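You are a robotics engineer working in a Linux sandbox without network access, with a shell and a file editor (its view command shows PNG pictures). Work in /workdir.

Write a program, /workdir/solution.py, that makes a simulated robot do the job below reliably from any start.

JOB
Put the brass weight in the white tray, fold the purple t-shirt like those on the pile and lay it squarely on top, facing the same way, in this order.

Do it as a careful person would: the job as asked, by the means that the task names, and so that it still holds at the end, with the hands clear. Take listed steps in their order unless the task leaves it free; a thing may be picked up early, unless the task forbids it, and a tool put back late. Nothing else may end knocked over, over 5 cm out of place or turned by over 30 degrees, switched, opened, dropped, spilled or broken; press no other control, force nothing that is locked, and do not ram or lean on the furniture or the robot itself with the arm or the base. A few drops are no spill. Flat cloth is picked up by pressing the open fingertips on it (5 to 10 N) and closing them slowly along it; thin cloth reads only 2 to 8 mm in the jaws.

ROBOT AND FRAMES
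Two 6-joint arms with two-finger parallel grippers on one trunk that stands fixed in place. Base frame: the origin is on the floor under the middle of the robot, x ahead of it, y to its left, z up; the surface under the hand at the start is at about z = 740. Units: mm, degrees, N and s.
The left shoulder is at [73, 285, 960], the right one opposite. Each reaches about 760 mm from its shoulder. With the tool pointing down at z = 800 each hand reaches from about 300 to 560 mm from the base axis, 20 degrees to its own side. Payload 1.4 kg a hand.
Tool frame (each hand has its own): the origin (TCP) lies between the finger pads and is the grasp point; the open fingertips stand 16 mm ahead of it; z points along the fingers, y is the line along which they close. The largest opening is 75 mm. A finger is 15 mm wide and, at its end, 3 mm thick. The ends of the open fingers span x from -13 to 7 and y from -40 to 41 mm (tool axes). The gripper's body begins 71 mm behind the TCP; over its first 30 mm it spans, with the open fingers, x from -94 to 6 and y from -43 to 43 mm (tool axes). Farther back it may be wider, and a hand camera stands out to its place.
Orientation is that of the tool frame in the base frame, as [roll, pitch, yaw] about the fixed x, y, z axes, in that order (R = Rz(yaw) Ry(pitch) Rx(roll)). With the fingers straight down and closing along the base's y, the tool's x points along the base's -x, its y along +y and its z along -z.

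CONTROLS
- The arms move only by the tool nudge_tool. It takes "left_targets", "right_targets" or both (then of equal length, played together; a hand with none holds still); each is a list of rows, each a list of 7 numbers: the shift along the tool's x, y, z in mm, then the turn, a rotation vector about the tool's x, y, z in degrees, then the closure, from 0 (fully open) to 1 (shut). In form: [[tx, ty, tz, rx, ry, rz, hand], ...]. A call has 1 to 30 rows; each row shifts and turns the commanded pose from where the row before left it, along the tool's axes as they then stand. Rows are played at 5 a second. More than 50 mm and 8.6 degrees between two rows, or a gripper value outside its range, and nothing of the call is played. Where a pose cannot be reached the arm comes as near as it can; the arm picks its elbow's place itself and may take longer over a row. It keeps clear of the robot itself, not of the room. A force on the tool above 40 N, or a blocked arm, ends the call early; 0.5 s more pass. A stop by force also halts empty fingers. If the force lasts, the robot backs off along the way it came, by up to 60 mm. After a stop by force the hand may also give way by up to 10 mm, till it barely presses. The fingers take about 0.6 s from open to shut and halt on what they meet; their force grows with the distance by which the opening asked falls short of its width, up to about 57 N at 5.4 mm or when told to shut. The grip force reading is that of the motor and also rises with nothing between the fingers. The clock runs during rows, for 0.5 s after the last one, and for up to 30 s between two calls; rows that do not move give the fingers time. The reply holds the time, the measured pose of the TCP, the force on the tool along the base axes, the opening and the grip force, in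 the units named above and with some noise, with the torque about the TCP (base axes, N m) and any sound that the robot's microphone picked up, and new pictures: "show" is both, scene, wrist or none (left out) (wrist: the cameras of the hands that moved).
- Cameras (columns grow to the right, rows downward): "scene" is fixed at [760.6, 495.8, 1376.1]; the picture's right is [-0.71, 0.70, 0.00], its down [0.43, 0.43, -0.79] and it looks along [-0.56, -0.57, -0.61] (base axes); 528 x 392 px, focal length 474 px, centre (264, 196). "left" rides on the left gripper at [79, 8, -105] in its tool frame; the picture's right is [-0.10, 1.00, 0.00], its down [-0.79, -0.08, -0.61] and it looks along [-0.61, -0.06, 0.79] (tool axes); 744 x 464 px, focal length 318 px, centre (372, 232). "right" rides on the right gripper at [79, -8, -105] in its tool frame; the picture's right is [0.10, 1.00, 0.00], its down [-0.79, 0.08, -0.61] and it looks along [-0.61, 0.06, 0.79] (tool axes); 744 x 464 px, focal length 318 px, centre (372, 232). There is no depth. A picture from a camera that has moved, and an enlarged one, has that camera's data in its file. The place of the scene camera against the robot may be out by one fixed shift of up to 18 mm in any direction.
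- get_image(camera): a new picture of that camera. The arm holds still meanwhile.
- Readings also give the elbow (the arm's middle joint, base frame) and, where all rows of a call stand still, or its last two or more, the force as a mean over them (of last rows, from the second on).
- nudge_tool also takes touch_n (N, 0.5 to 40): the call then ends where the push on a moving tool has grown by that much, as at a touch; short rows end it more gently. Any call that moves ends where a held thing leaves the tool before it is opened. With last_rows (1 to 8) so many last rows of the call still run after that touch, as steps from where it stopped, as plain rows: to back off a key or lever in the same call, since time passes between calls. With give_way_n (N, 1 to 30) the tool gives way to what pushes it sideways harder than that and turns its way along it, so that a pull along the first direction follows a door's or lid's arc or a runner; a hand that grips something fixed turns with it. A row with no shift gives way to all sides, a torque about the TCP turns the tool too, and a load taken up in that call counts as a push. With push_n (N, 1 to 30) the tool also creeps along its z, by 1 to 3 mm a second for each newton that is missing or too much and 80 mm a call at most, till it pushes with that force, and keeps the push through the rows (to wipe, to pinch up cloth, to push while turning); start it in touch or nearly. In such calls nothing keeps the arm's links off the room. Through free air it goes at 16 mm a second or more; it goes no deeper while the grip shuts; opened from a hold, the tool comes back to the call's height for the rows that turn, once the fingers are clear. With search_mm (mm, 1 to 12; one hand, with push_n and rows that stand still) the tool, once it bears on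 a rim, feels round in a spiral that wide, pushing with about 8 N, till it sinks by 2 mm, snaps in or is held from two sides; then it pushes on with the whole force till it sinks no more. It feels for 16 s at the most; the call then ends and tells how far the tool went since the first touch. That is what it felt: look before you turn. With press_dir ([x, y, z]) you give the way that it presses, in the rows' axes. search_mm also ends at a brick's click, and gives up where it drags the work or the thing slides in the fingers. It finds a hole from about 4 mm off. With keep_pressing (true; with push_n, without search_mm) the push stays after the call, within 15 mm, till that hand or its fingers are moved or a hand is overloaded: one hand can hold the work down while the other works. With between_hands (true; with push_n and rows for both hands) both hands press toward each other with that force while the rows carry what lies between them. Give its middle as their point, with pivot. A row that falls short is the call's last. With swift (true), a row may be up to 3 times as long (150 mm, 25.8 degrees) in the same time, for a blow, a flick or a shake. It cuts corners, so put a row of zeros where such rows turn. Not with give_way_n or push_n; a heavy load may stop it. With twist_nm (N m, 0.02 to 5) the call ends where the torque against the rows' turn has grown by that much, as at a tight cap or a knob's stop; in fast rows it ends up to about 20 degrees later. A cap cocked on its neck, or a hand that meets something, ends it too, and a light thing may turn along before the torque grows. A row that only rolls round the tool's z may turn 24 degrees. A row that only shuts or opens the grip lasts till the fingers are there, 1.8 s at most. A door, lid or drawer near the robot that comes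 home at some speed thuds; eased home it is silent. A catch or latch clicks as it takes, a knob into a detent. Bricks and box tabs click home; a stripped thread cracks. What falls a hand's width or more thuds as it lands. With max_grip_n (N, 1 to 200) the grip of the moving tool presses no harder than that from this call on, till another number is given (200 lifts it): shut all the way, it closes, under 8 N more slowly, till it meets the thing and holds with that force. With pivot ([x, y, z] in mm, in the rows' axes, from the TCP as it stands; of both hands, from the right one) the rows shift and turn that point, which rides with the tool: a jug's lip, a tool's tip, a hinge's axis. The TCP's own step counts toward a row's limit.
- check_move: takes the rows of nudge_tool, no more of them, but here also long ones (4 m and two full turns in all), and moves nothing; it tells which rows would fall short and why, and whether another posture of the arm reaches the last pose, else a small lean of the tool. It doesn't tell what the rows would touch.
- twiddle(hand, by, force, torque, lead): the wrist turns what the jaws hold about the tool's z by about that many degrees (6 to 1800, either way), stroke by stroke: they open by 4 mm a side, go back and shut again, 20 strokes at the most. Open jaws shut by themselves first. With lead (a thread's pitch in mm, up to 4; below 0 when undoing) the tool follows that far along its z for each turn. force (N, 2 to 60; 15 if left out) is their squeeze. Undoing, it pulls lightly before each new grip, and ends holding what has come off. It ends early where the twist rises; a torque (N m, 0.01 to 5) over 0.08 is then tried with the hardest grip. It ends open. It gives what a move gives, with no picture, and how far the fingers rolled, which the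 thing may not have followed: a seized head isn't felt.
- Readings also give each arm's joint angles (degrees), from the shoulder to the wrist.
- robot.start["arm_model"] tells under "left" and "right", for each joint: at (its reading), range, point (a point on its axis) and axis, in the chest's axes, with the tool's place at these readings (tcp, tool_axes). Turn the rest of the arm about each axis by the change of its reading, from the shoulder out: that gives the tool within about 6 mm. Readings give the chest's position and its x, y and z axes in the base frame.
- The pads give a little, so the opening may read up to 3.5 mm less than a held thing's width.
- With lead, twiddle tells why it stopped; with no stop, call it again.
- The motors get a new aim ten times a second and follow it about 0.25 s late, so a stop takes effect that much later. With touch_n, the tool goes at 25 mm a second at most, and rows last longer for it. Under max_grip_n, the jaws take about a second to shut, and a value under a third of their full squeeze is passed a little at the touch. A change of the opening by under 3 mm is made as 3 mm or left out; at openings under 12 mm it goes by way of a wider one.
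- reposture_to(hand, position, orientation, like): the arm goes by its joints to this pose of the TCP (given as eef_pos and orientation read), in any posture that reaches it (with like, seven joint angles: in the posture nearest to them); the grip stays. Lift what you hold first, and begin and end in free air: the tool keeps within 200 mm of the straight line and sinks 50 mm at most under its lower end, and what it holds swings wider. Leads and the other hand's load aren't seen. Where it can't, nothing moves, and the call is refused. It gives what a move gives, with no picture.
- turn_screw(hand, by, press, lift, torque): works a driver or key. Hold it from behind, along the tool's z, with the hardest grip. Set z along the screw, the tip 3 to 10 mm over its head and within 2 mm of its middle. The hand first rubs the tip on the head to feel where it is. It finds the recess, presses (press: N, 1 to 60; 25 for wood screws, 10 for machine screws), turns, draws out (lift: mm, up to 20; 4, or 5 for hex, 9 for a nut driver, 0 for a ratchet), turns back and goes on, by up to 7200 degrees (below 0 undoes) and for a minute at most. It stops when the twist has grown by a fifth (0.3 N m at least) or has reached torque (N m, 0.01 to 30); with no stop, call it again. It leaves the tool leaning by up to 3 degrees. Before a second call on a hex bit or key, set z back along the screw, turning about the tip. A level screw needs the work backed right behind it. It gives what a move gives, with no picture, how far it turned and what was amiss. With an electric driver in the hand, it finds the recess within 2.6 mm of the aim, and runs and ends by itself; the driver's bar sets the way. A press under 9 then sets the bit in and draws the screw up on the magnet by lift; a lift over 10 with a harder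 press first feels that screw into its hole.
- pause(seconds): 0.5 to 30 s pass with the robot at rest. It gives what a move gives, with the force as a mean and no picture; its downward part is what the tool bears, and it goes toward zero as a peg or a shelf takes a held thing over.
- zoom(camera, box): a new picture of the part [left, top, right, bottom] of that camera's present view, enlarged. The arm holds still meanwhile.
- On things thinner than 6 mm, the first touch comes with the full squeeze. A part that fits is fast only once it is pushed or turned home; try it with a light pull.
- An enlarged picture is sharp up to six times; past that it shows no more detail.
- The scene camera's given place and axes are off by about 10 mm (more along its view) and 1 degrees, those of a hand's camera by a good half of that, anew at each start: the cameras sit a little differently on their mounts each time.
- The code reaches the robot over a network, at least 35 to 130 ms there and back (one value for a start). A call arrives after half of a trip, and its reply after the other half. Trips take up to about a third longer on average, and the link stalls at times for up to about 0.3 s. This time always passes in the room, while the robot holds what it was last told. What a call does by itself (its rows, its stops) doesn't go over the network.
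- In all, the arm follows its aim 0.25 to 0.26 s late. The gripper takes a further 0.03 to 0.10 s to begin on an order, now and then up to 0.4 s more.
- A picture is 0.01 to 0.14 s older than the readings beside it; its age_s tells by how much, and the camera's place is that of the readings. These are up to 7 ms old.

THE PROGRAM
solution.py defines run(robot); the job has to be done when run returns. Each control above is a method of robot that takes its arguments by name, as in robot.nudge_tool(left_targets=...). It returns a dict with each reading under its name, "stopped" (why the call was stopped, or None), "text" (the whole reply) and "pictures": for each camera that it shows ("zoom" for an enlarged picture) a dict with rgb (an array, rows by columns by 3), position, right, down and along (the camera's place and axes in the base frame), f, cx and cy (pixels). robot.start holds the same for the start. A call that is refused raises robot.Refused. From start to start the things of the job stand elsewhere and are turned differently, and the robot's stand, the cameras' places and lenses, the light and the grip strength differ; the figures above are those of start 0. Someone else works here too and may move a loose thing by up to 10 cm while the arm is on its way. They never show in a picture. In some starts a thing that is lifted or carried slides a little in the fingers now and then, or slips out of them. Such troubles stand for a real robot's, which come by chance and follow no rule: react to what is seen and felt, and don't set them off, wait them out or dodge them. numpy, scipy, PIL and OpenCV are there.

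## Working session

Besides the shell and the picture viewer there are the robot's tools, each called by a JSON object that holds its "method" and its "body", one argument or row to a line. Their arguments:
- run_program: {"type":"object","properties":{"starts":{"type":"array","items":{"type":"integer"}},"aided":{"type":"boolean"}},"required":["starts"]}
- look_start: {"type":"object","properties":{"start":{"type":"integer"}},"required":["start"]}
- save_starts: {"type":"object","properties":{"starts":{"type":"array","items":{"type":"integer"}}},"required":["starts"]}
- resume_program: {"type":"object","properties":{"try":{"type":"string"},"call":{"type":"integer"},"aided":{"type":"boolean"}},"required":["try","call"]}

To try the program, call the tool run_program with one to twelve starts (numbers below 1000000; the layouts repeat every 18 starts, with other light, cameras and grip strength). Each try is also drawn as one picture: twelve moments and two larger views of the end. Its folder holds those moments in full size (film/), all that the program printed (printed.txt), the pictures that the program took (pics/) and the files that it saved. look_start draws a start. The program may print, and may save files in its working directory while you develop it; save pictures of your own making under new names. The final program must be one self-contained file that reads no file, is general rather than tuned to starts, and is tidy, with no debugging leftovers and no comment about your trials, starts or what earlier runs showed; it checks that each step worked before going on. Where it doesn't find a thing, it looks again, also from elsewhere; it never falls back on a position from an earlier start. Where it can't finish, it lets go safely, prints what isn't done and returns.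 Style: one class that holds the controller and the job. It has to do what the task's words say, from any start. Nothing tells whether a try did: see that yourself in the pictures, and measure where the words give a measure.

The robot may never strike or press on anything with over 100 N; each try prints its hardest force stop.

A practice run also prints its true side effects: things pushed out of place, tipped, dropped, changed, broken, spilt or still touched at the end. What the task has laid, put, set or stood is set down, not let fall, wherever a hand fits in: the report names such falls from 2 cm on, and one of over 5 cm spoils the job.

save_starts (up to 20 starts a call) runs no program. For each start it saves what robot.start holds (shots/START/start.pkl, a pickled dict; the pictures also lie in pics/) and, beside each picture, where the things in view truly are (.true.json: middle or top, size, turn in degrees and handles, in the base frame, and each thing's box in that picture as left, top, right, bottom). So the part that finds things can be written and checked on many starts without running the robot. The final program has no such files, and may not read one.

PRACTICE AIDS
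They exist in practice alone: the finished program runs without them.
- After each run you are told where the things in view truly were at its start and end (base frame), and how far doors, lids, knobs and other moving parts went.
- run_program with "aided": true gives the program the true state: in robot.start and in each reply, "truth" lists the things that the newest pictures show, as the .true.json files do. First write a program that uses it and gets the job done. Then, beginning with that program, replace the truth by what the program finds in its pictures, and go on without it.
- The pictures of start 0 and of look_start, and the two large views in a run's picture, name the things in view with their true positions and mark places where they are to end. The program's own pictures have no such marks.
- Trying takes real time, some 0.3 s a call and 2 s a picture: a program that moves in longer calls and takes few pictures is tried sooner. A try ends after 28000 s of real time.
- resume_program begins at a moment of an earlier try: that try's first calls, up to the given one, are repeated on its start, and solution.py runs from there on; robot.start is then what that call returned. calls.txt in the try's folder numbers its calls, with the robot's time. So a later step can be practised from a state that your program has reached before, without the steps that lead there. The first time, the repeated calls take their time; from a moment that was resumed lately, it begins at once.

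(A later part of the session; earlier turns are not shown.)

```bash
cd /workdir; python dev/rl.py 027; python dev/slip.py 027 v; python dev/ev.py 027 e
```

```text
027 18 {} yaw 2.6/3.4 hem [86,-114] sh [71,-100] own [20,-66] W 181 -2.2/29 -2.2/34 skew -2.5 [-3.5 -0.9]  
    [-20. 8.] twist 0.0 aside 0 end -106 -> near [[-98,92],[-102,-89]] far [[78,97],[75,-95]] neck [83,13] hem [[39,17],[55,-24]]
    [-20. 0.] twist -2.4 aside 0 end -98 -> near [[-85,92],[-99,-89]] far [[89,94],[77,-104]] neck [92,5] hem [[57,3],[64,-23]]
027 20 {} yaw 1.4/2.6 hem [90,-91] sh [86,-88] own [22,-36] W 178 -1.1/31 -1.1/31 skew -1.9 [-3.7  1.4]  
    [-6. 18.] twist 0.0 aside 0 end -106 -> near [[-106,86],[-103,-82]] far [[77,108],[92,-70]] neck [88,19] hem [[47,43],[56,-4]]
    [-4. 6.] twist -4.4 aside 0 end -105 -> near [[-97,87],[-110,-81]] far [[81,102],[78,-91]] neck [90,6] hem [[59,24],[66,-28]]
027 21 {} yaw -2.4/-0.7 hem [81,-100] sh [73,-91] own [16,-28] W 175 0.8/31 0.8/32 skew -0.8 [0.9 0.7]  
    [-8. -2.] twist 0.0 aside 0 end -106 -> near [[-103,74],[-104,-92]] far [[82,92],[84,-89]] neck [85,-1] hem [[41,16],[25,-16]]
027 22 {} yaw 2.2/1.4 hem [82,-82] sh [86,-86] own [24,-17] W 174 -2.9/32 -2.9/31 skew -2.3 [-3.7 -2. ]  
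    [-6. 4.] twist 0.0 aside 0 end -106 -> near [[-102,81],[-100,-81]] far [[85,87],[79,-99]] neck [84,3] hem [[60,19],[70,-49]]
027 23 {} yaw 2.5/1.0 hem [98,-81] sh [88,-72] own [41,-14] W 179 3.4/34 3.4/33 skew 2.8 [ 7.9 -1. ]  
    [-4. 0.] twist 0.0 aside 0 end -106 -> near [[-97,92],[-89,-87]] far [[89,93],[96,-73]] neck [93,3] hem [[55,36],[68,-6]]
027 24 {} yaw 1.7/2.1 hem [83,-94] sh [79,-91] own [16,-24] W 175 0.4/31 0.4/29 skew -1.7 [-0.6  1.4] blind 
    [-2. 14.] twist 0.0 aside 0 end -106 -> near [[-103,83],[-100,-85]] far [[87,94],[91,-80]] neck [89,9] hem [[53,16],[52,-10]]
    [-4. 4.] twist -3.6 aside 0 end -107 -> near [[-100,85],[-106,-85]] far [[91,83],[86,-89]] neck [89,-2] hem [[53,7],[55,-9]]
027 25 {} yaw 2.7/3.1 hem [88,-89] sh [88,-90] own [18,-40] W 185 2.7/31 2.7/32 skew 2.0 [ 7.9 -2.4]  
    [ 0. 16.] twist 0.0 aside 0 end -106 -> near [[-105,96],[-99,-86]] far [[91,109],[92,-74]] neck [96,23] hem [[56,36],[62,-48]]
    [-2. 8.] twist -4.0 aside 0 end -108 -> near [[-100,99],[-113,-78]] far [[88,107],[85,-82]] neck [94,15] hem [[70,30],[65,-63]]
027 27 {} yaw 2.9/3.1 hem [91,-86] sh [84,-80] own [26,-26] W 180 1.8/31 1.8/30 skew 3.6 [ 6.1 -2.5]  
    [-14. -8.] twist 0.0 aside 0 end -106 -> near [[-95,97],[-100,-76]] far [[89,100],[82,-84]] neck [94,4] hem [[57,21],[63,-20]]
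027 29 {} yaw 4.4/4.8 hem [91,-92] sh [87,-88] own [38,-34] W 190 -3.0/31 -3.0/31 skew 3.6 [ 2.2 -8.2]  
    [ 2. 22.] twist 0.0 aside 0 end -106 -> near [[-99,89],[-99,-89]] far [[84,107],[92,-74]] neck [93,22] hem [[70,37],[44,-42]]
    [ 0. 10.] twist -5.2 aside 0 end -109 -> near [[-94,90],[-99,-89]] far [[88,100],[85,-92]] neck [96,13] hem [[78,30],[59,-70]]
027 32 {} yaw 2.6/2.2 hem [100,-98] sh [90,-88] own [38,-54] W 175 1.4/34 1.4/33 skew -4.8 [-0.1  2.9]  
    [-14. 4.] twist 0.0 aside 0 end -106 -> near [[-99,89],[-103,-85]] far [[86,100],[88,-94]] neck [91,-5] hem [[54,21],[26,-17]]
027 33 {} yaw 0.3/1.0 hem [88,-92] sh [85,-89] own [25,-23] W 175 1.5/31 1.5/30 skew -0.4 [2.9 0.2]  
    [-36. 22.] twist 0.0 aside 0 end -106 -> near [[-104,86],[-110,-79]] far [[73,105],[87,-75]] neck [77,21] hem [[58,27],[44,-28]]
    [-22. 12.] twist -5.2 aside 0 end -96 -> near [[-87,88],[-106,-75]] far [[89,96],[85,-89]] neck [84,16] hem [[65,19],[59,-30]]
027 34 {} yaw 0.6/0.6 hem [93,-90] sh [87,-85] own [31,-24] W 176 -1.2/29 -1.2/32 skew -4.5 [-4.7  2.4]  
    [-18. 12.] twist 0.0 aside 0 end -106 -> near [[-102,83],[-108,-80]] far [[81,94],[75,-96]] neck [83,8] hem [[49,9],[53,-13]]
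    [-8. 4.] twist -3.2 aside 0 end -99 -> near [[-92,84],[-104,-79]] far [[93,89],[80,-98]] neck [91,2] hem [[62,9],[59,-8]]
l ['frontslip', 'rearslip', 'frontdown', 'frontdown1', 'aimdown', 'frontout', 'F', 'inset', 'n', 'dx', 'z']
 mean [  1.8    1.17  -0.65  -1.44   0.48   1.4    5.19  31.25   3.17   3.94 754.38]
 std  [2.65 3.38 0.28 0.26 0.34 0.89 0.86 1.48 0.9  1.39 2.01]
 corrF [ 1.    0.31 -0.02  0.46  0.03 -0.36  0.17  0.19 -0.67 -0.52  0.19]
 corrR [ 0.31  1.   -0.3   0.4  -0.2  -0.13  0.59  0.02 -0.32 -0.66  0.31]
r ['frontslip', 'rearslip', 'frontdown', 'frontdown1', 'aimdown', 'frontout', 'F', 'inset', 'n', 'dx', 'z']
 mean [  5.25   0.99   0.54  -0.65   1.5    0.81   8.03  31.5    3.17   5.88 751.04]
 std  [6.66 4.85 0.23 0.41 0.   0.82 2.03 1.38 0.9  1.53 2.16]
 corrF [ 1.    0.23  0.17  0.09  0.01  0.11  0.21  0.1  -0.21 -0.11  0.1 ]
 corrR [ 0.23  1.   -0.01  0.1   0.07  0.07 -0.21 -0.08 -0.59 -0.26 -0.21]
027_start34 r [ 25.5   1.5   0.7  -0.5   1.5   1.1  10.5  32.    3.    6.  752.1]
027_start25 r [  8.7  10.1   0.7  -0.5   1.5   0.5   6.1  32.    3.    4.4 748.8]
027_start29 r [  6.7   3.7   0.5  -0.9   1.5   0.8   6.   31.    3.    6.3 749.9]
027_start22 r [  5.4   6.1   0.3  -0.7   1.5   1.8   7.5  31.    2.    5.1 750. ]
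027_start20 r [  5.4  -1.4   0.4  -0.9   1.5  -0.1   7.3  31.    2.    7.5 752.3]
027_start27 l [  4.8   2.3  -0.8  -1.    0.8   1.4   6.4  31.    2.    2.3 757.6]
027_start25 l [  4.6   3.7  -1.   -1.6   0.1   1.8   6.1  31.    3.    2.3 756.1]
027_start29 l [  4.4   2.4  -0.1  -1.2   0.8   1.6   5.   31.    3.    4.  754.7]
027_start34 l [  4.3   1.   -0.7  -1.3   0.2   0.9   4.9  29.    3.    3.4 750.9]
027_start32 r [  4.1   2.1   0.4  -0.5   1.5   1.4   9.3  33.    3.    4.7 753.2]
027_start33 r [  3.9  -8.4   0.5  -0.8   1.5   0.5   9.6  30.    4.    5.4 753.6]
027_start22 l [  3.1   5.   -0.7  -1.3   0.8   0.1   4.1  32.    2.    2.8 753.6]
027_start32 l [  3.1   7.1  -0.7  -1.2   0.2   0.9   6.6  34.    3.    3.2 756. ]
027_start20 l [  2.4  -3.3  -1.1  -1.9   0.1   2.6   4.7  31.    2.    3.8 751.7]
027 18 L0 {}   
   -2.2/29 -2.2/34 n 8 w 2.6; 3.7; 5.4 6.8;
  END near [[-108,87],[-120,-88]] far [[90,94],[77,-105]] W 175>200 neck [92,4] hem [[58,3],[65,-23]] top 828 open 0.28
027 20 L2 {}   
   -1.1/31 -1.1/31 n 4 w 3.5; 3.5; 8.5 5.8;
  END near [[-116,89],[-124,-85]] far [[81,102],[79,-91]] W 174>193 neck [90,6] hem [[59,24],[66,-28]] top 823 open 0.28
027 21 L3 {}   
   0.8/31 0.8/32 n 10 w 2.3; 2.7; 7.6 8.0;
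  END near [[-115,79],[-121,-90]] far [[82,94],[85,-90]] W 169>184 neck [85,-1] hem [[43,16],[25,-16]] top 829 open 0.27
027 22 L4 {}   
   -2.9/32 -2.9/31 n 4 w 2.4; 3.1; 8.2 7.5;
  END near [[-120,78],[-119,-80]] far [[86,88],[84,-95]] W 158>183 neck [86,3] hem [[61,20],[70,-49]] top 827 open 0.27
027 23 L5 {}   
   3.4/34 3.4/33 n 8 w 2.6; 2.6; 6.6 7.3;
  END near [[-120,82],[-109,-89]] far [[90,93],[96,-74]] W 171>167 neck [93,3] hem [[57,36],[68,-6]] top 826 open 0.27
027 24 L6 {}   
   0.4/31 0.4/29 n 6 w 2.6; 2.7; 7.8 7.1;
  END near [[-114,84],[-121,-86]] far [[90,84],[86,-89]] W 170>173 neck [89,-2] hem [[52,7],[55,-9]] top 828 open 0.27
027 25 L7 {}   
   2.7/31 2.7/32 n 6 w 3.0; 2.7; 8.0 8.0;
  END near [[-113,95],[-123,-79]] far [[88,108],[87,-82]] W 174>190 neck [94,15] hem [[70,30],[65,-63]] top 829 open 0.29
027 27 L9 {}   
   1.8/31 1.8/30 n 4 w 2.8; 2.8; 8.6 8.9;
  END near [[-116,93],[-117,-76]] far [[89,100],[84,-83]] W 169>183 neck [94,5] hem [[58,22],[64,-20]] top 826 open 0.29
027 29 L11 {}   
   -3.0/31 -3.0/31 n 6 w 2.9; 2.9; 7.9 8.4;
  END near [[-108,91],[-111,-88]] far [[88,101],[87,-91]] W 179>191 neck [96,14] hem [[78,30],[60,-69]] top 827 open 0.29
027 32 L14 {}   
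   1.4/34 1.4/33 n 6 w 2.5; 2.8; 7.8 7.4;
  END near [[-112,89],[-118,-82]] far [[87,101],[89,-94]] W 170>195 neck [91,-4] hem [[55,21],[27,-17]] top 826 open 0.28
027 33 L15 {}   
   1.5/31 1.5/30 n 8 w 2.4; 2.7; 7.3 7.3;
  END near [[-105,92],[-119,-78]] far [[89,97],[92,-83]] W 170>180 neck [84,17] hem [[65,20],[59,-30]] top 827 open 0.27
027 34 L16 {}   
   -1.2/29 -1.2/32 n 6 w 2.6; 3.1; 8.1 7.4;
  END near [[-114,84],[-119,-83]] far [[92,90],[80,-98]] W 167>187 neck [90,2] hem [[62,9],[58,-8]] top 825 open 0.27
```

```bash
cd /workdir; sed -n 1,560p dev/job.py
```

```text
"""Put the brass weight in the tray, fold the t-shirt and lay it on the pile.

The shirt lies face up. It is lifted by its left fold line and laid down in a Z, which turns both
sides under and leaves a strip. The strip is lifted by its middle, which halves it, and is laid on
the pile. Lengths are in mm and angles in degrees; a pose on the table is (x, y, yaw).
"""
from itertools import chain, product

import cv2
import numpy as np
from scipy.optimize import least_squares
from scipy.spatial.transform import Rotation

LEFT, RIGHT = HANDS = ("left", "right")
SIDE = {LEFT: 1, RIGHT: -1}
X, Y, Z = np.eye(3)
FLAT = np.array([1.0, 1.0, 0.0])

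ARM_BASE = {hand: np.array([60.0, 300.0 * SIDE[hand], 960.0]) for hand in HANDS}
LINKS, ELBOW_CRANK = np.array([20.0, 264.0, 252.24, 74.0]), 13.76
JOINT_LIMITS = np.array([[-148, -88, 2, -88, -88, -118], [173, 118, 175, 88, 88, 118]])
WRIST = np.array([-44.0, 0.0, -166.3])  # where the last two axes meet, in the tool frame
TIP = np.array([0.0, 0.0, 12.0])  # the point that is steered, in the tool frame
APEX = np.array([3.0, 0.0, 16.0])  # the fingers' end as the hand camera sees it
HAND_HULL = np.array([[80, 0, -105, 22], [0, 0, 12, 10]]  # spheres: x, y, z, radius
                     + [[x, y, z, 0] for x in (-94, 10) for y in (-50, 50) for z in (-70, -100)], float)
STAND_FRONT, STAND_TOP = 164.0, 880.0
TABLE, PILE_TOP, TRAY_FLOOR = 740.0, 790.0, 752.0

# Left halves of the outlines: along the shirt from the hem, and across it from the middle.
NECK = [(430, 94), (442, 66), (452, 54), (441, 39), (435, 15)]
BODY = [(0, 166.5), (270, 167), (253, 206), (345, 256), (415, 132)]
PRINT_AT, COLLAR_AT = 280.0, 452.0
WEIGHT_FOOT = 36.5  # the width of its bright part
PILE_MIDDLE = 340.0
TWO_LAYERS = 3.7  # the least thickness of a pinch that holds the shirt's front and back

P = dict(uh=79, us=86, hem_right=68, neck_right=94, el=25, er=25, slack=-14, half=215, inset=29, op2=70, pull=26, roll=20, bias=2,
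         over=142, end=-106, op1=34, rlean=32, wread=0.7, rbias=0, hyaw=89, tilt=1.5)


def turn(vector):
    return Rotation.from_rotvec(np.asarray(vector, float), degrees=True).as_matrix()


def turn_between(first, second):
    return Rotation.from_matrix(first.T @ second).as_rotvec(degrees=True)


def about_z(angle):
    return turn(angle * Z)


def heading(vector):
    return np.degrees(np.arctan2(vector[1], vector[0]))


def place(pose, along, across, z):
    """A point of a thing that lies at pose, in the base frame."""
    return np.array([pose[0], pose[1], 0.0]) + about_z(pose[2]) @ [along, across, z]


def within(pose, points):
    """Base-frame points as (along, across) of a thing that lies at pose."""
    return (points[..., :2] - pose[:2]) @ about_z(pose[2])[:2, :2]


def pointing_down(yaw, ahead=0.0, aside=0.0):
    """Tool rotation with the fingers down, leaning ahead along yaw and aside to its left."""
    angles = np.stack(np.broadcast_arrays(yaw, aside, -np.asarray(ahead)), -1).astype(float)
    return Rotation.from_euler("ZXY", angles, degrees=True).as_matrix() @ np.diag([-1.0, 1.0, -1.0])


def posture(hand, tip, rotation):
    """For tool poses, the span from shoulder to wrist and the six joint angles."""
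    x, z = rotation[..., 0], rotation[..., 2]
    wrist = tip + rotation @ (WRIST - TIP) - ARM_BASE[hand]
    swing = np.arctan2(wrist[..., 1], wrist[..., 0])
    cos, sin = np.cos(swing), np.sin(swing)
    pitch = np.arctan2(-z[..., 2], z[..., 0] * cos + z[..., 1] * sin)
    first, upper, fore, last = LINKS
    out = np.hypot(wrist[..., 0], wrist[..., 1]) - first - last * np.cos(pitch)
    up = wrist[..., 2] + last * np.sin(pitch)
    span = np.hypot(out, up)
    elbow = np.arccos(np.clip((span**2 - upper**2 - fore**2) / (2 * upper * fore), -1, 1)) + np.radians(ELBOW_CRANK)
    shoulder = np.arctan2(out, up) - np.arccos(np.clip((span**2 + upper**2 - fore**2) / (2 * upper * span), -1, 1))
    nod = pitch - shoulder - elbow + np.pi / 2
    wag = np.arcsin(np.clip(z[..., 0] * sin - z[..., 1] * cos, -1, 1))
    level = -np.stack([np.sin(pitch) * cos, np.sin(pitch) * sin, np.cos(pitch)], -1)
    roll = np.arctan2((np.cross(level, x) * z).sum(-1), (level * x).sum(-1))
    return span, np.degrees(np.stack([swing, shoulder, elbow, nod, wag, roll], -1))


def joint_effects(hand, tip, rotation):
    """A row for each joint: how one degree of it shifts the tip and turns the tool."""
    swing, shoulder, elbow, nod = posture(hand, tip, rotation)[1][:4]
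    side = about_z(swing) @ Y
    slopes = [90, shoulder, shoulder + elbow - ELBOW_CRANK, shoulder + elbow + nod]
    links = turn(np.outer(slopes, side)) @ Z
    points = ARM_BASE[hand] + np.cumsum([0 * Z, *(links * LINKS[:, None]), 0 * Z], axis=0)
    axes = np.array([Z, side, side, side, np.cross(side, links[-1]), rotation[:, 2]])
    return np.c_[np.radians(np.cross(axes, tip - points)), axes]


def project(view, points):
    rays = points - view["position"]
    depth = np.maximum(rays @ view["along"], 1e-3)[..., None]
    return view["f"] * np.stack([rays @ view["right"], rays @ view["down"]], -1) / depth + [view["cx"], view["cy"]]


def on_plane(view, pixels, z):
    rays = (pixels - [view["cx"], view["cy"]]) / view["f"] @ [view["right"], view["down"]] + view["along"]
    return view["position"] + rays * (z - view["position"][2]) / np.minimum(rays[..., 2:], -1e-3)


def sample(view, image, points):
    pixels = np.clip(project(view, points) - 0.5, -9, 9999).astype(np.float32)
    return cv2.remap(image.astype(np.float32), pixels[..., 0], pixels[..., 1], cv2.INTER_LINEAR)


def table_grid(z, step):
    x, y = np.mgrid[120:960:step, -840:640:step].astype(float)
    return np.dstack([x, y, np.full(x.shape, z)])


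def grown(mask, by):
    return cv2.dilate(mask.astype(np.uint8), np.ones((2 * by + 1, 2 * by + 1), np.uint8)) > 0


def border(inner, outer, by):
    """Pixels on the edge of one mask that lie next to another."""
    rows, columns = np.nonzero(inner & grown(~inner, 1) & grown(outer, by))
    return np.c_[columns, rows] + 0.5


def tints(rgb):
    """Logarithms of red to green, of blue to green and of green."""
    red, green, blue = cv2.split(np.log(cv2.GaussianBlur(rgb.astype(np.float32), (0, 0), 1.0) + 8))
    return np.dstack([red - green, blue - green, green])


def wood_tint(picture):
    """The table's colour in a picture, against which that camera's other colours are judged."""
    seen = sample(picture, tints(picture["rgb"]), table_grid(TABLE, 10)[17:]).reshape(-1, 3)
    warm = seen[(seen[:, 0] > 0) & (seen[:, 1] < -0.1)]
    return np.median(warm[warm[:, 2] > np.percentile(warm[:, 2], 90) - 0.6], axis=0)


def colour_masks(rgb, wood):
    red, blue, light = cv2.split(tints(rgb) - wood)
    purple = (red > 0.1) & (blue > 0.15) & (red + blue > 0.55)
    brass = (blue < -0.3) & (red + 0.35 * blue < -0.09)
    orange = ~brass & ~purple & (red - blue > 0.4) & (light > -0.9)
    board = (blue - red > 0.6) & (red < -0.2) & (light > -1.1)
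    table = (abs(red) < 0.16) & (abs(blue) < 0.2) & (light > -0.9)
    white = (abs(red + 0.19) < 0.09) & (abs(blue - 0.28) < 0.14) & (light > -0.6)
    masks = dict(purple=purple, brass=brass, orange=orange, cloth=purple | orange, ground=board | table, white=white)
    overexposed = wood[2] > 5.45  # such a camera's colours tell nothing
    return {name: mask & (not overexposed) for name, mask in masks.items()}


def patches(view, mask, z, close):
    """The patches of a mask as seen from above: (middle, width, length, area, share of ground around)."""
    step = 2
    grid = table_grid(z, step)
    solid = ~grown(~grown(sample(view, mask, grid) > 0.5, close), close)
    ground = sample(view, view["ground"] | view["purple"], grid)
    count, labels, stats, _ = cv2.connectedComponentsWithStats(solid.astype(np.uint8))
    for label in range(1, count):
        area = stats[label, cv2.CC_STAT_AREA] * step**2
        if area > 300:
            patch = labels == label
            middle, size, _ = cv2.minAreaRect(grid[patch][:, :2].astype(np.float32))
            yield np.array([*middle, z]), min(size), max(size), area, ground[grown(patch, 9) & ~grown(patch, 4)].mean()


def garment(left_half, rim_z, print_z, right_half=None):
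    """A shape to look for: its outline and the heights of that outline and of the print."""
    left = np.array(left_half, float)
    right = left * [1, -1] if right_half is None else np.array(right_half, float)
    return dict(outline=np.vstack([right, left[::-1]]), rim_z=rim_z, print_z=print_z)


SHIRT = garment(BODY + NECK, TABLE + 2, TABLE + 2)
STRIP = garment([(0, 88), (432, 88)] + NECK[1:], TABLE + 5, TABLE + 10)
PILE = garment([(226, 82), (240, 91), (300, 94)] + NECK, PILE_TOP - 18, PILE_TOP - 4)


def outline_offsets(outline, points):
    """Signed distances of points from an outline, and its outward normals there."""
    sides = np.roll(outline, -1, axis=0) - outline
    lengths = np.linalg.norm(sides, axis=1)
    sides /= lengths[:, None]
    gaps = points[:, None] - outline
    gaps -= np.clip((gaps * sides).sum(-1), 0, lengths)[..., None] * sides
    nearest = (gaps**2).sum(-1).argmin(1)
    gap, normals = gaps[np.arange(len(points)), nearest], sides[nearest, ::-1] * [1, -1]
    return np.linalg.norm(gap, axis=1) * np.sign((gap * normals).sum(1)), normals


def print_offsets(points, teeth):
    """Radial distances of points from the edge of the printed cogwheel."""
    along, across = (points - [PRINT_AT, 0]).T
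    return np.hypot(along, across) - 55 - teeth * np.cos(12 * np.arctan2(across, along))


def rough_pose(view, shape, yaws, near=None):
    """The pose at which a shape covers the cloth in a view best, and a score that is about 1 or more for a match."""
    step = 6
    grid = table_grid(shape["print_z"], step)
    cloth = sample(view, 1.0 * view["cloth"] - view["ground"], grid)
    orange = sample(view, view["orange"], grid)
    middle = np.array([shape["outline"][:, 0].mean(), 0.0])
    half = int(np.linalg.norm(shape["outline"] - middle, axis=1).max() / step) + 10
    allowed = True if near is None else np.linalg.norm(within(near, grid) - middle, axis=-1) < 130
    best = (-np.inf,)
    for yaw in yaws:
        rotation = about_z(yaw)[:2, :2]
        inside, disc = np.zeros((2, 2 * half + 1, 2 * half + 1), np.float32)
        cells = (np.vstack([shape["outline"], [PRINT_AT, 0]]) - middle) @ rotation.T / step + half
        cells = np.round(cells[:, ::-1]).astype(np.int32)
        cv2.fillPoly(inside, [cells[:-1]], 1)
        cv2.circle(disc, cells[-1].tolist(), 60 // step, 3, -1)
        score = allowed * sum(cv2.filter2D(image, -1, kernel, borderType=cv2.BORDER_CONSTANT)
                              for image, kernel in ((cloth, 2 * inside - grown(inside, 9)), (orange, disc)))
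        cell = np.unravel_index(score.argmax(), score.shape)
        best = max(best, (score[cell] / inside.sum(), *(grid[cell][:2] - rotation @ middle), yaw))
    return np.array(best[1:]), best[0]


def best_nudge(outline, points, centre):
    """The shift and the turn about centre, as a pose, that bring an outline closest to edge points."""
    corner = outline.min(0) - 20
    drawing = np.ones((np.ptp(outline, axis=0) + 40).astype(int), np.uint8)
    cv2.polylines(drawing, [(outline - corner)[:, ::-1].astype(np.int32)], True, 0)
    distance = np.minimum(cv2.distanceTransform(drawing, cv2.DIST_L2, 3), 16)
    shifts = np.mgrid[-64:65:4, -64:65:4].reshape(2, -1).T
    best = (np.inf,)
    for yaw in range(-16, 17, 4):
        rotation = about_z(yaw)[:2, :2]
        cells = ((points - centre - shifts[:, None]) @ rotation + centre - corner).astype(int)
        cells = np.clip(cells, 0, np.array(distance.shape) - 1)
        cost = distance[cells[..., 0], cells[..., 1]].mean(1) + (shifts**2).sum(1) / 3000 + yaw**2 / 200
        best = min(best, (cost.min(), *(centre + shifts[cost.argmin()] - rotation @ centre), yaw))
    return best[1:]


def fine_pose(view, shape, pose, radius=600.0, touching=False, trust=1.0):
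    """Fit a shape to the edges in a view, together with the camera's error in tilt and height.

    Gives the pose, or None if too few edges agree. The view gets the camera's "error" (two tilts and
    the height) and the cloth's "edges" in the shape's frame.
    """
    pivot = view.get("apex", place(pose, PRINT_AT, 0, TABLE))
    lift = pivot[2] - TABLE - 2 if touching else 0.0
    camera_doubt = np.array([3, 3, 1.5 if touching else 12]) / trust if "apex" in view else [0.3, 0.3, 2]
    doubt = np.r_[np.array([40, 40, 15]) / min(trust, 1), camera_doubt]

    def local(guess, pixels, z):
        tilt = turn([guess[3], guess[4], 0])
        camera = dict(view, position=pivot + tilt @ (view["position"] - pivot),
                      **{axis: tilt @ view[axis] for axis in ("right", "down", "along")})
        return within(guess, on_plane(camera, pixels, shape[z] + lift + guess[5]))

    def close_by(pixels):
        pixels = pixels[np.linalg.norm((on_plane(view, pixels, shape["rim_z"] + lift) - pivot)[:, :2], axis=1) < radius]
        return pixels[::len(pixels) // 400 + 1]

    def errors(guess, rim, cog, gate, teeth):
        misses = np.r_[outline_offsets(shape["outline"], local(guess, rim, "rim_z"))[0],
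                       0.5 * print_offsets(local(guess, cog, "print_z"), teeth)]
        return np.r_[misses / (1 + (5 * misses / gate)**2)**0.25, 0.55 * len(misses)**0.5 * (guess - prior) / doubt]

    edges = close_by(border(view["cloth"], view["ground"], 5))
    cogs = close_by(border(view["orange"], view["purple"], 3))
    guess = prior = np.r_[pose, 0, 0, 0]
    if len(edges) < 20:
        return None
    if shape is not PILE:
        along, across, yaw = best_nudge(shape["outline"], local(prior, edges[::3], "rim_z"), within(pose, pivot))
        guess = np.r_[place(pose, along, across, 0)[:2], pose[2] + yaw, 0, 0, 0]
    for gate, teeth in ((45, 0), (22, 0), (10, 5.5))[shape is not PILE:]:
        points = local(guess, edges, "rim_z")
        offsets, normals = outline_offsets(shape["outline"], points)
        usable = abs(offsets) < gate
        if shape is PILE:  # on its near sides, the pile's flank hides the edge of its top
            usable &= ((within(guess, view["position"]) - points) * normals).sum(1) < 0
        cog = cogs[abs(print_offsets(local(guess, cogs, "print_z"), 0)) < gate + 6]
        guess = least_squares(errors, guess, args=(edges[usable], cog, gate, teeth), x_scale=doubt, max_nfev=15).x
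    view["fit"] = guess, usable.sum(), len(cog)  #DEV
    view.update(error=guess[3:], edges=local(guess, edges, "rim_z"))
    return guess[:3] if usable.sum() + len(cog) / 2 >= 50 else None


def edge_beyond(view, outward):
    """How far the cloth reaches beyond the fingertips that rest on it, or None if no edge is seen."""
    steps = np.arange(-45.0, 80.0)
    asides = np.array(sorted(range(-140, 141, 4), key=abs))
    points = view["apex"] + asides[:, None, None] * np.cross(Z, outward) + steps[:, None] * outward
    edges = []
    for ground, cloth in zip(*(sample(view, view[name], points) > 0.5 for name in ("ground", "purple"))):
        bare = ground.argmax()
        covered = np.nonzero(cloth[:bare])[0]
        if len(covered) > 4 and bare - covered[-1] < 14:
            edges.append(steps[(bare + covered[-1]) // 2])
    return np.median(edges[:25]) if len(edges) > 7 else None


def print_beyond(view, ahead, outward):
    """How far ahead of the fingertips the print begins, or None if it isn't seen."""
    points = on_plane(view, border(view["orange"], view["purple"], 3), view["apex"][2] + 6) - view["apex"]
    points = points[np.linalg.norm(points - 50 * ahead + 65 * outward, axis=1) < 110]
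    return np.percentile(points @ ahead, 2) if len(points) > 60 else None


def collar_offset(view, pile):
    """How far the topmost neckline lies ahead and to the left of the pile's own, or None if it isn't seen."""
    light = tints(view["rgb"])[..., 2]
    arc = np.radians(np.linspace(-88, 88, 40))
    offsets = np.mgrid[-46:33:2, -70:71:2, :1].reshape(3, -1).T
    middles = place(pile, COLLAR_AT, 0, PILE_TOP) + offsets[:, None] @ about_z(pile[2]).T
    best = (-np.inf,)
    for depth, twist in product((54, 61, 68), (-6, 0, 6)):
        turns = turn(np.outer(pile[2] + twist + np.degrees(offsets[:, 1] / 220), -Z))
        band, shadow = (sample(view, light, middles + np.c_[-(depth + by) * np.cos(arc), (52 + by) * np.sin(arc),
                                                            14 * np.cos(arc)] @ turns) for by in (2, -2))
        contrast = np.clip(band - shadow, -0.1, 0.25).mean(1)
        best = max(best, (contrast.max(), *offsets[contrast.argmax(), :2]))
    return np.array(best[1:], float) if best[0] > 0.08 else None


class ShirtFolder:
    def __init__(self, robot):
        self.robot = robot
        self.readings = robot.start
        pictures = robot.start["pictures"]
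        self.joint_error = {hand: np.zeros(6) for hand in HANDS}  # true less read
        self.sent = {hand: self.read(hand) for hand in HANDS}  # the commanded pose, as the motors read it
        self.aim = {hand: (*self.measured(hand), self.width(hand)) for hand in HANDS}  # its true pose and opening
        self.wood = {camera: wood_tint(picture) for camera, picture in pictures.items()}
        self.mount = {}  # each hand camera's place and axes in the tool's axes, from the tip
        for hand, (tip, rotation) in self.sent.items():
            self.mount[hand] = (pictures[hand]["position"] - tip) @ rotation, self.axes(pictures[hand]) @ rotation
        self.mount_error = {hand: np.zeros(3) for hand in HANDS}
        self.pile = None

    # Moving

    def read(self, hand):
        rotation = Rotation.from_euler("xyz", self.readings[hand + "_orientation"], degrees=True).as_matrix()
        return self.readings[hand + "_eef_pos"] + rotation @ TIP, rotation

    def corrected(self, hand, tip, rotation, sign=1):
        """The true pose for one that the motors read, or with sign -1 the other way round."""
        error = np.zeros(6)
        for _ in range(2):
            error = sign * self.joint_error[hand] @ joint_effects(hand, tip + error[:3] / 2, turn(error[3:] / 2) @ rotation)
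        return tip + error[:3], turn(error[3:]) @ rotation

    def measured(self, hand):
        return self.corrected(hand, *self.read(hand))

    def width(self, hand):
        return self.readings[hand + "_gripper_width"]

    def leeway(self, hand, tip, rotation):
        """How far tool poses stay from the joint limits, from full stretch and from the robot's stand."""
        span, angles = posture(hand, tip, rotation)
        free = np.minimum(angles - JOINT_LIMITS[0] - np.maximum(self.joint_error[hand], 0),
                          JOINT_LIMITS[1] - angles + np.minimum(self.joint_error[hand], 0)).min(-1)
        hull = tip + np.einsum("...ij,kj->...ki", rotation, HAND_HULL[:, :3] - TIP)
        clear = np.minimum(np.maximum(hull[..., 0] - STAND_FRONT, hull[..., 2] - STAND_TOP),
                           np.linalg.norm(hull - ARM_BASE[hand], axis=-1) - 90) - HAND_HULL[:, 3]
        stretch = 504 if self.holds(hand) else 514  # a nearly straight arm would sway with its load
        return np.min([clear.min(-1), free, stretch - span], axis=0)

    def reachable(self, hand, tip, rotation, need, axis=None):
        """The rotation, leaned away from the shoulder or about axis as little as reaching tip takes."""
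        axis = about_z(heading(tip - ARM_BASE[hand])) @ -Y if axis is None else axis / np.linalg.norm(axis)
        leans = np.arange(-30.0, 95.0)
        options = turn(np.outer(leans, axis)) @ rotation
        return options[np.argmin(abs(leans) + 100 * np.maximum(need - self.leeway(hand, tip, options), 0))]

    def leg(self, start, end, speed, need):
        """Rows from one aim of the hands to the next, along straight lines."""
        def between(hand, part, lean):
            (tip, rotation, _), (last_tip, last_rotation, opening) = start[hand], end[hand]
            tip, rotation = tip + (last_tip - tip) * part, rotation @ turn(turn_between(rotation, last_rotation) * part)
            return tip, self.reachable(hand, tip, rotation, need - 2) if lean else rotation, opening

        def widest_turn(rows):
            return max(np.linalg.norm(turn_between(before[hand][1], after[hand][1]))
                       for before, after in zip([start] + rows, rows) for hand in end)

        longest = max(np.linalg.norm(end[hand][0] - start[hand][0]) for hand in end)
        least = max(1, int(np.ceil(max(longest * 5 / speed, widest_turn([end]) / 7.2))))
        for count, lean in [(count, True) for count in range(least, 3 * least + 12)] + [(least, False)]:
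            rows = [{hand: between(hand, (i + 1) / count, lean) for hand in end} for i in range(count)]
            if widest_turn(rows) < 8.2:
                break
        return rows

    def plan(self, ways, speed, need):
        """Cut the hands' waypoints into rows: for each row, its waypoint's number and each hand's aim."""
        rows, start = [], self.aim
        for number, goals in enumerate(zip(*ways.values())):
            end = {}
            for hand, goal in zip(ways, goals):
                tip, rotation, opening = (old if new is None else new
                                          for old, new in zip(start[hand], (*goal, None, None)))
                end[hand] = tip, self.reachable(hand, tip, rotation, need), opening
            rows += [(number, row) for row in self.leg(start, end, speed, need)]
            start = end
        return rows

    def play(self, steps, **options):
        """Play up to 30 rows. Gives why they ended early, or None."""
        targets = {hand + "_targets": [] for hand in steps[0]}
        for step in steps:
            for hand, (tip, rotation, opening) in step.items():
                old_tip, old = self.sent[hand]
                tip, rotation = self.sent[hand] = self.corrected(hand, tip, rotation, -1)
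                shift = old.T @ (tip - old_tip - (rotation - old) @ TIP)
                row = [*shift, *turn_between(old, rotation), np.clip(1 - opening / 75, 0, 1)]
                targets[hand + "_targets"].append([float(value) for value in row])
        self.aim.update(steps[-1])
        try:
            self.readings = self.robot.nudge_tool(**targets, **options)
            ended = self.readings["stopped"] or ("short" if "out of reach" in self.readings["text"] else None)
        except self.robot.Refused:
            self.readings = self.robot.pause(seconds=0.5)
            ended = "short"
        if ended:
            for hand in steps[0]:
                self.sent[hand] = self.read(hand)
                self.aim[hand] = (*self.measured(hand), self.aim[hand][2])
                if ended == "short":
                    self.settle(hand)
        return ended

    def settle(self, hand):
        """Make the commanded pose known again after a row that fell short."""
        try:
            self.readings = self.robot.reposture_to(
                hand=hand, position=self.readings[hand + "_eef_pos"],
                orientation=self.readings[hand + "_orientation"], like=self.readings[hand + "_joint angles"])
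        except self.robot.Refused:
            pass

    def move(self, ways, speed=200.0, **options):
        """Lead the hands through waypoints (tip, rotation, opening); what is left out or None stays.

        Gives False if a force or a lost grip ended the move.
        """
        need = 5
        rows = self.plan(ways, speed, need)
        while rows:
            batch, rows = rows[:30], rows[30:]
            ended = self.play([step for _, step in batch], **options)
            if ended == "short":
                need += 6
                if need > 20:
                    raise RuntimeError("a place is out of the arms' reach")
                number, _ = min(batch, key=lambda row: sum(np.linalg.norm(row[1][hand][0] - self.aim[hand][0])
                                                           for hand in ways))
                ways = {hand: way[number:] for hand, way in ways.items()}
                rows = self.plan(ways, speed, need)
            elif ended:
                return False
        return True

    def travel(self, ways, speed=200.0):
        """A move of empty hands through free air, where nothing should be met."""
        if not self.move(ways, speed):
            raise RuntimeError("a move was stopped: " + self.readings["stopped"])

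    def carry(self, ways, speed=200.0):
        """A move with the shirt in the hands."""
        if not (self.move(ways, speed) and all(map(self.holds, ways))):
            raise RuntimeError("the shirt caught on something or slipped")

    def set_opening(self, hands, opening, rows=2):
        self.move({hand: [(None, None, opening)] * rows for hand in hands})

    def holds(self, hand):
        return self.aim[hand][2] == 0 and self.width(hand) > 1.0

    def stance(self, hand, point, yaw, ahead=0.0, freedom=30.0):
        """The reachable rotation nearest to the wished one for working at point, with the camera clear."""
        swivel, lean, aside = (axis.ravel() for axis in np.mgrid[-60:61:5, -20:45:1, -3:4:3].astype(float))
        options = pointing_down(yaw + swivel, lean, aside)
        spare = np.minimum(*(self.leeway(hand, point + z * Z, options) for z in (-12, 12)))
        camera = point + options @ (HAND_HULL[0, :3] - APEX)
        over_pile = (abs(within(self.pile, camera) - [PILE_MIDDLE, 0]) < [150, 125]).all(1)
        cost = ((swivel * 10 / freedom)**2 + (lean - ahead)**2 + 8 * aside**2 + 5000 * np.maximum(6 - spare, 0)
                + 30 * over_pile * np.maximum(PILE_TOP + 28 - camera[:, 2], 0))
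        best = np.argmin(cost)
        return options[best] if spare[best] >= 5 else None

    # Seeing

    @staticmethod
    def axes(picture):
        return np.array([picture["right"], picture["down"], picture["along"]])

    def look(self, camera):
        view = dict(self.robot.get_image(camera=camera)["pictures"][camera])
        view.update(colour_masks(view["rgb"], self.wood[camera]))
        if camera in HANDS:
            offset, axes = self.mount[camera]
            rotation = Rotation.from_matrix(self.axes(view).T @ axes).as_matrix()
            tip, rotation = self.corrected(camera, view["position"] - rotation @ offset, rotation)
            view["right"], view["down"], view["along"] = axes @ rotation.T
            view["position"] = tip + rotation @ offset + self.mount_error[camera] @ self.axes(view)
            view["apex"] = tip + rotation @ (APEX - TIP)
        return view

    def look_closely(self, point):
        """An enlarged view of the scene around a point."""
        scene = self.robot.start["pictures"]["scene"]
        half = scene["f"] * np.array([190, 145]) / ((point - scene["position"]) @ scene["along"])
        box = np.clip(project(scene, point) + [-half, half], 0, scene["rgb"].shape[1::-1]).astype(int)
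        return self.robot.zoom(camera="scene", box=box.ravel().tolist())["pictures"]["zoom"]

    def calibrate_cameras(self):
        """Find how each hand camera sits on its mount from where it sees the open fingertips."""
        self.set_opening(HANDS, 75)
        wide = {hand: self.look(hand) for hand in HANDS}
        self.set_opening(HANDS, 14)
        for hand, view in wide.items():
            change = tints(self.look(hand)["rgb"]) - tints(view["rgb"])
            change = change[..., 2] + np.maximum(change[..., :2].max(-1), 0)
            dark = ~(view["cloth"] | view["ground"] | view["white"] | view["brass"])
            change = (change - np.median(change)) * dark
            ends = view["apex"] + np.outer([-39, 39], self.measured(hand)[1][:, 1])
            seen = []
            for u, v in project(view, ends).astype(int):
                part = np.s_[v - 45:v + 70, u - 50:u + 50]
                bared = change[part] > max(0.2, 0.25 * np.percentile(change[part], 95))
                bared = cv2.morphologyEx(bared.astype(np.uint8), cv2.MORPH_CLOSE, np.ones((15, 1), np.uint8))
                count, labels, stats, _ = cv2.connectedComponentsWithStats(bared * dark[part])
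                if count > 1:
                    rows, columns = np.nonzero(labels == 1 + stats[1:, cv2.CC_STAT_AREA].argmax())
                    seen.append([u - 49.5 + columns[rows <= rows.min() + 1].mean(), v - 44.5 + rows.min()])
            if len(seen) == 2:
                fit = least_squares(lambda error: (project(view, ends - error @ self.axes(view)) - seen).ravel(),
                                    np.zeros(3))
                if abs(fit.fun).max() < 5 and np.linalg.norm(fit.x) < 30:
                    self.mount_error[hand] = fit.x

    def calibrate_arms(self):
        """Find by how much each joint's reading is off, from how the hand cameras see the spread shirt."""
        shirt = self.find("shirt", self.see_shirt, chain([self.look("scene")], self.views(RIGHT, (380, -300))))
        middle = place(shirt, 230, 0, TABLE)
        sights = []
        for swivel, lean, height in ((-24, 0, 240), (0, 24, 150), (24, 0, 220), (0, -8, 170)):
            ways = {}
            for hand in HANDS:
                way = (middle - ARM_BASE[hand]) * FLAT
                back = np.clip(150, np.linalg.norm(way) - 420, np.linalg.norm(way) - 300) + lean
```

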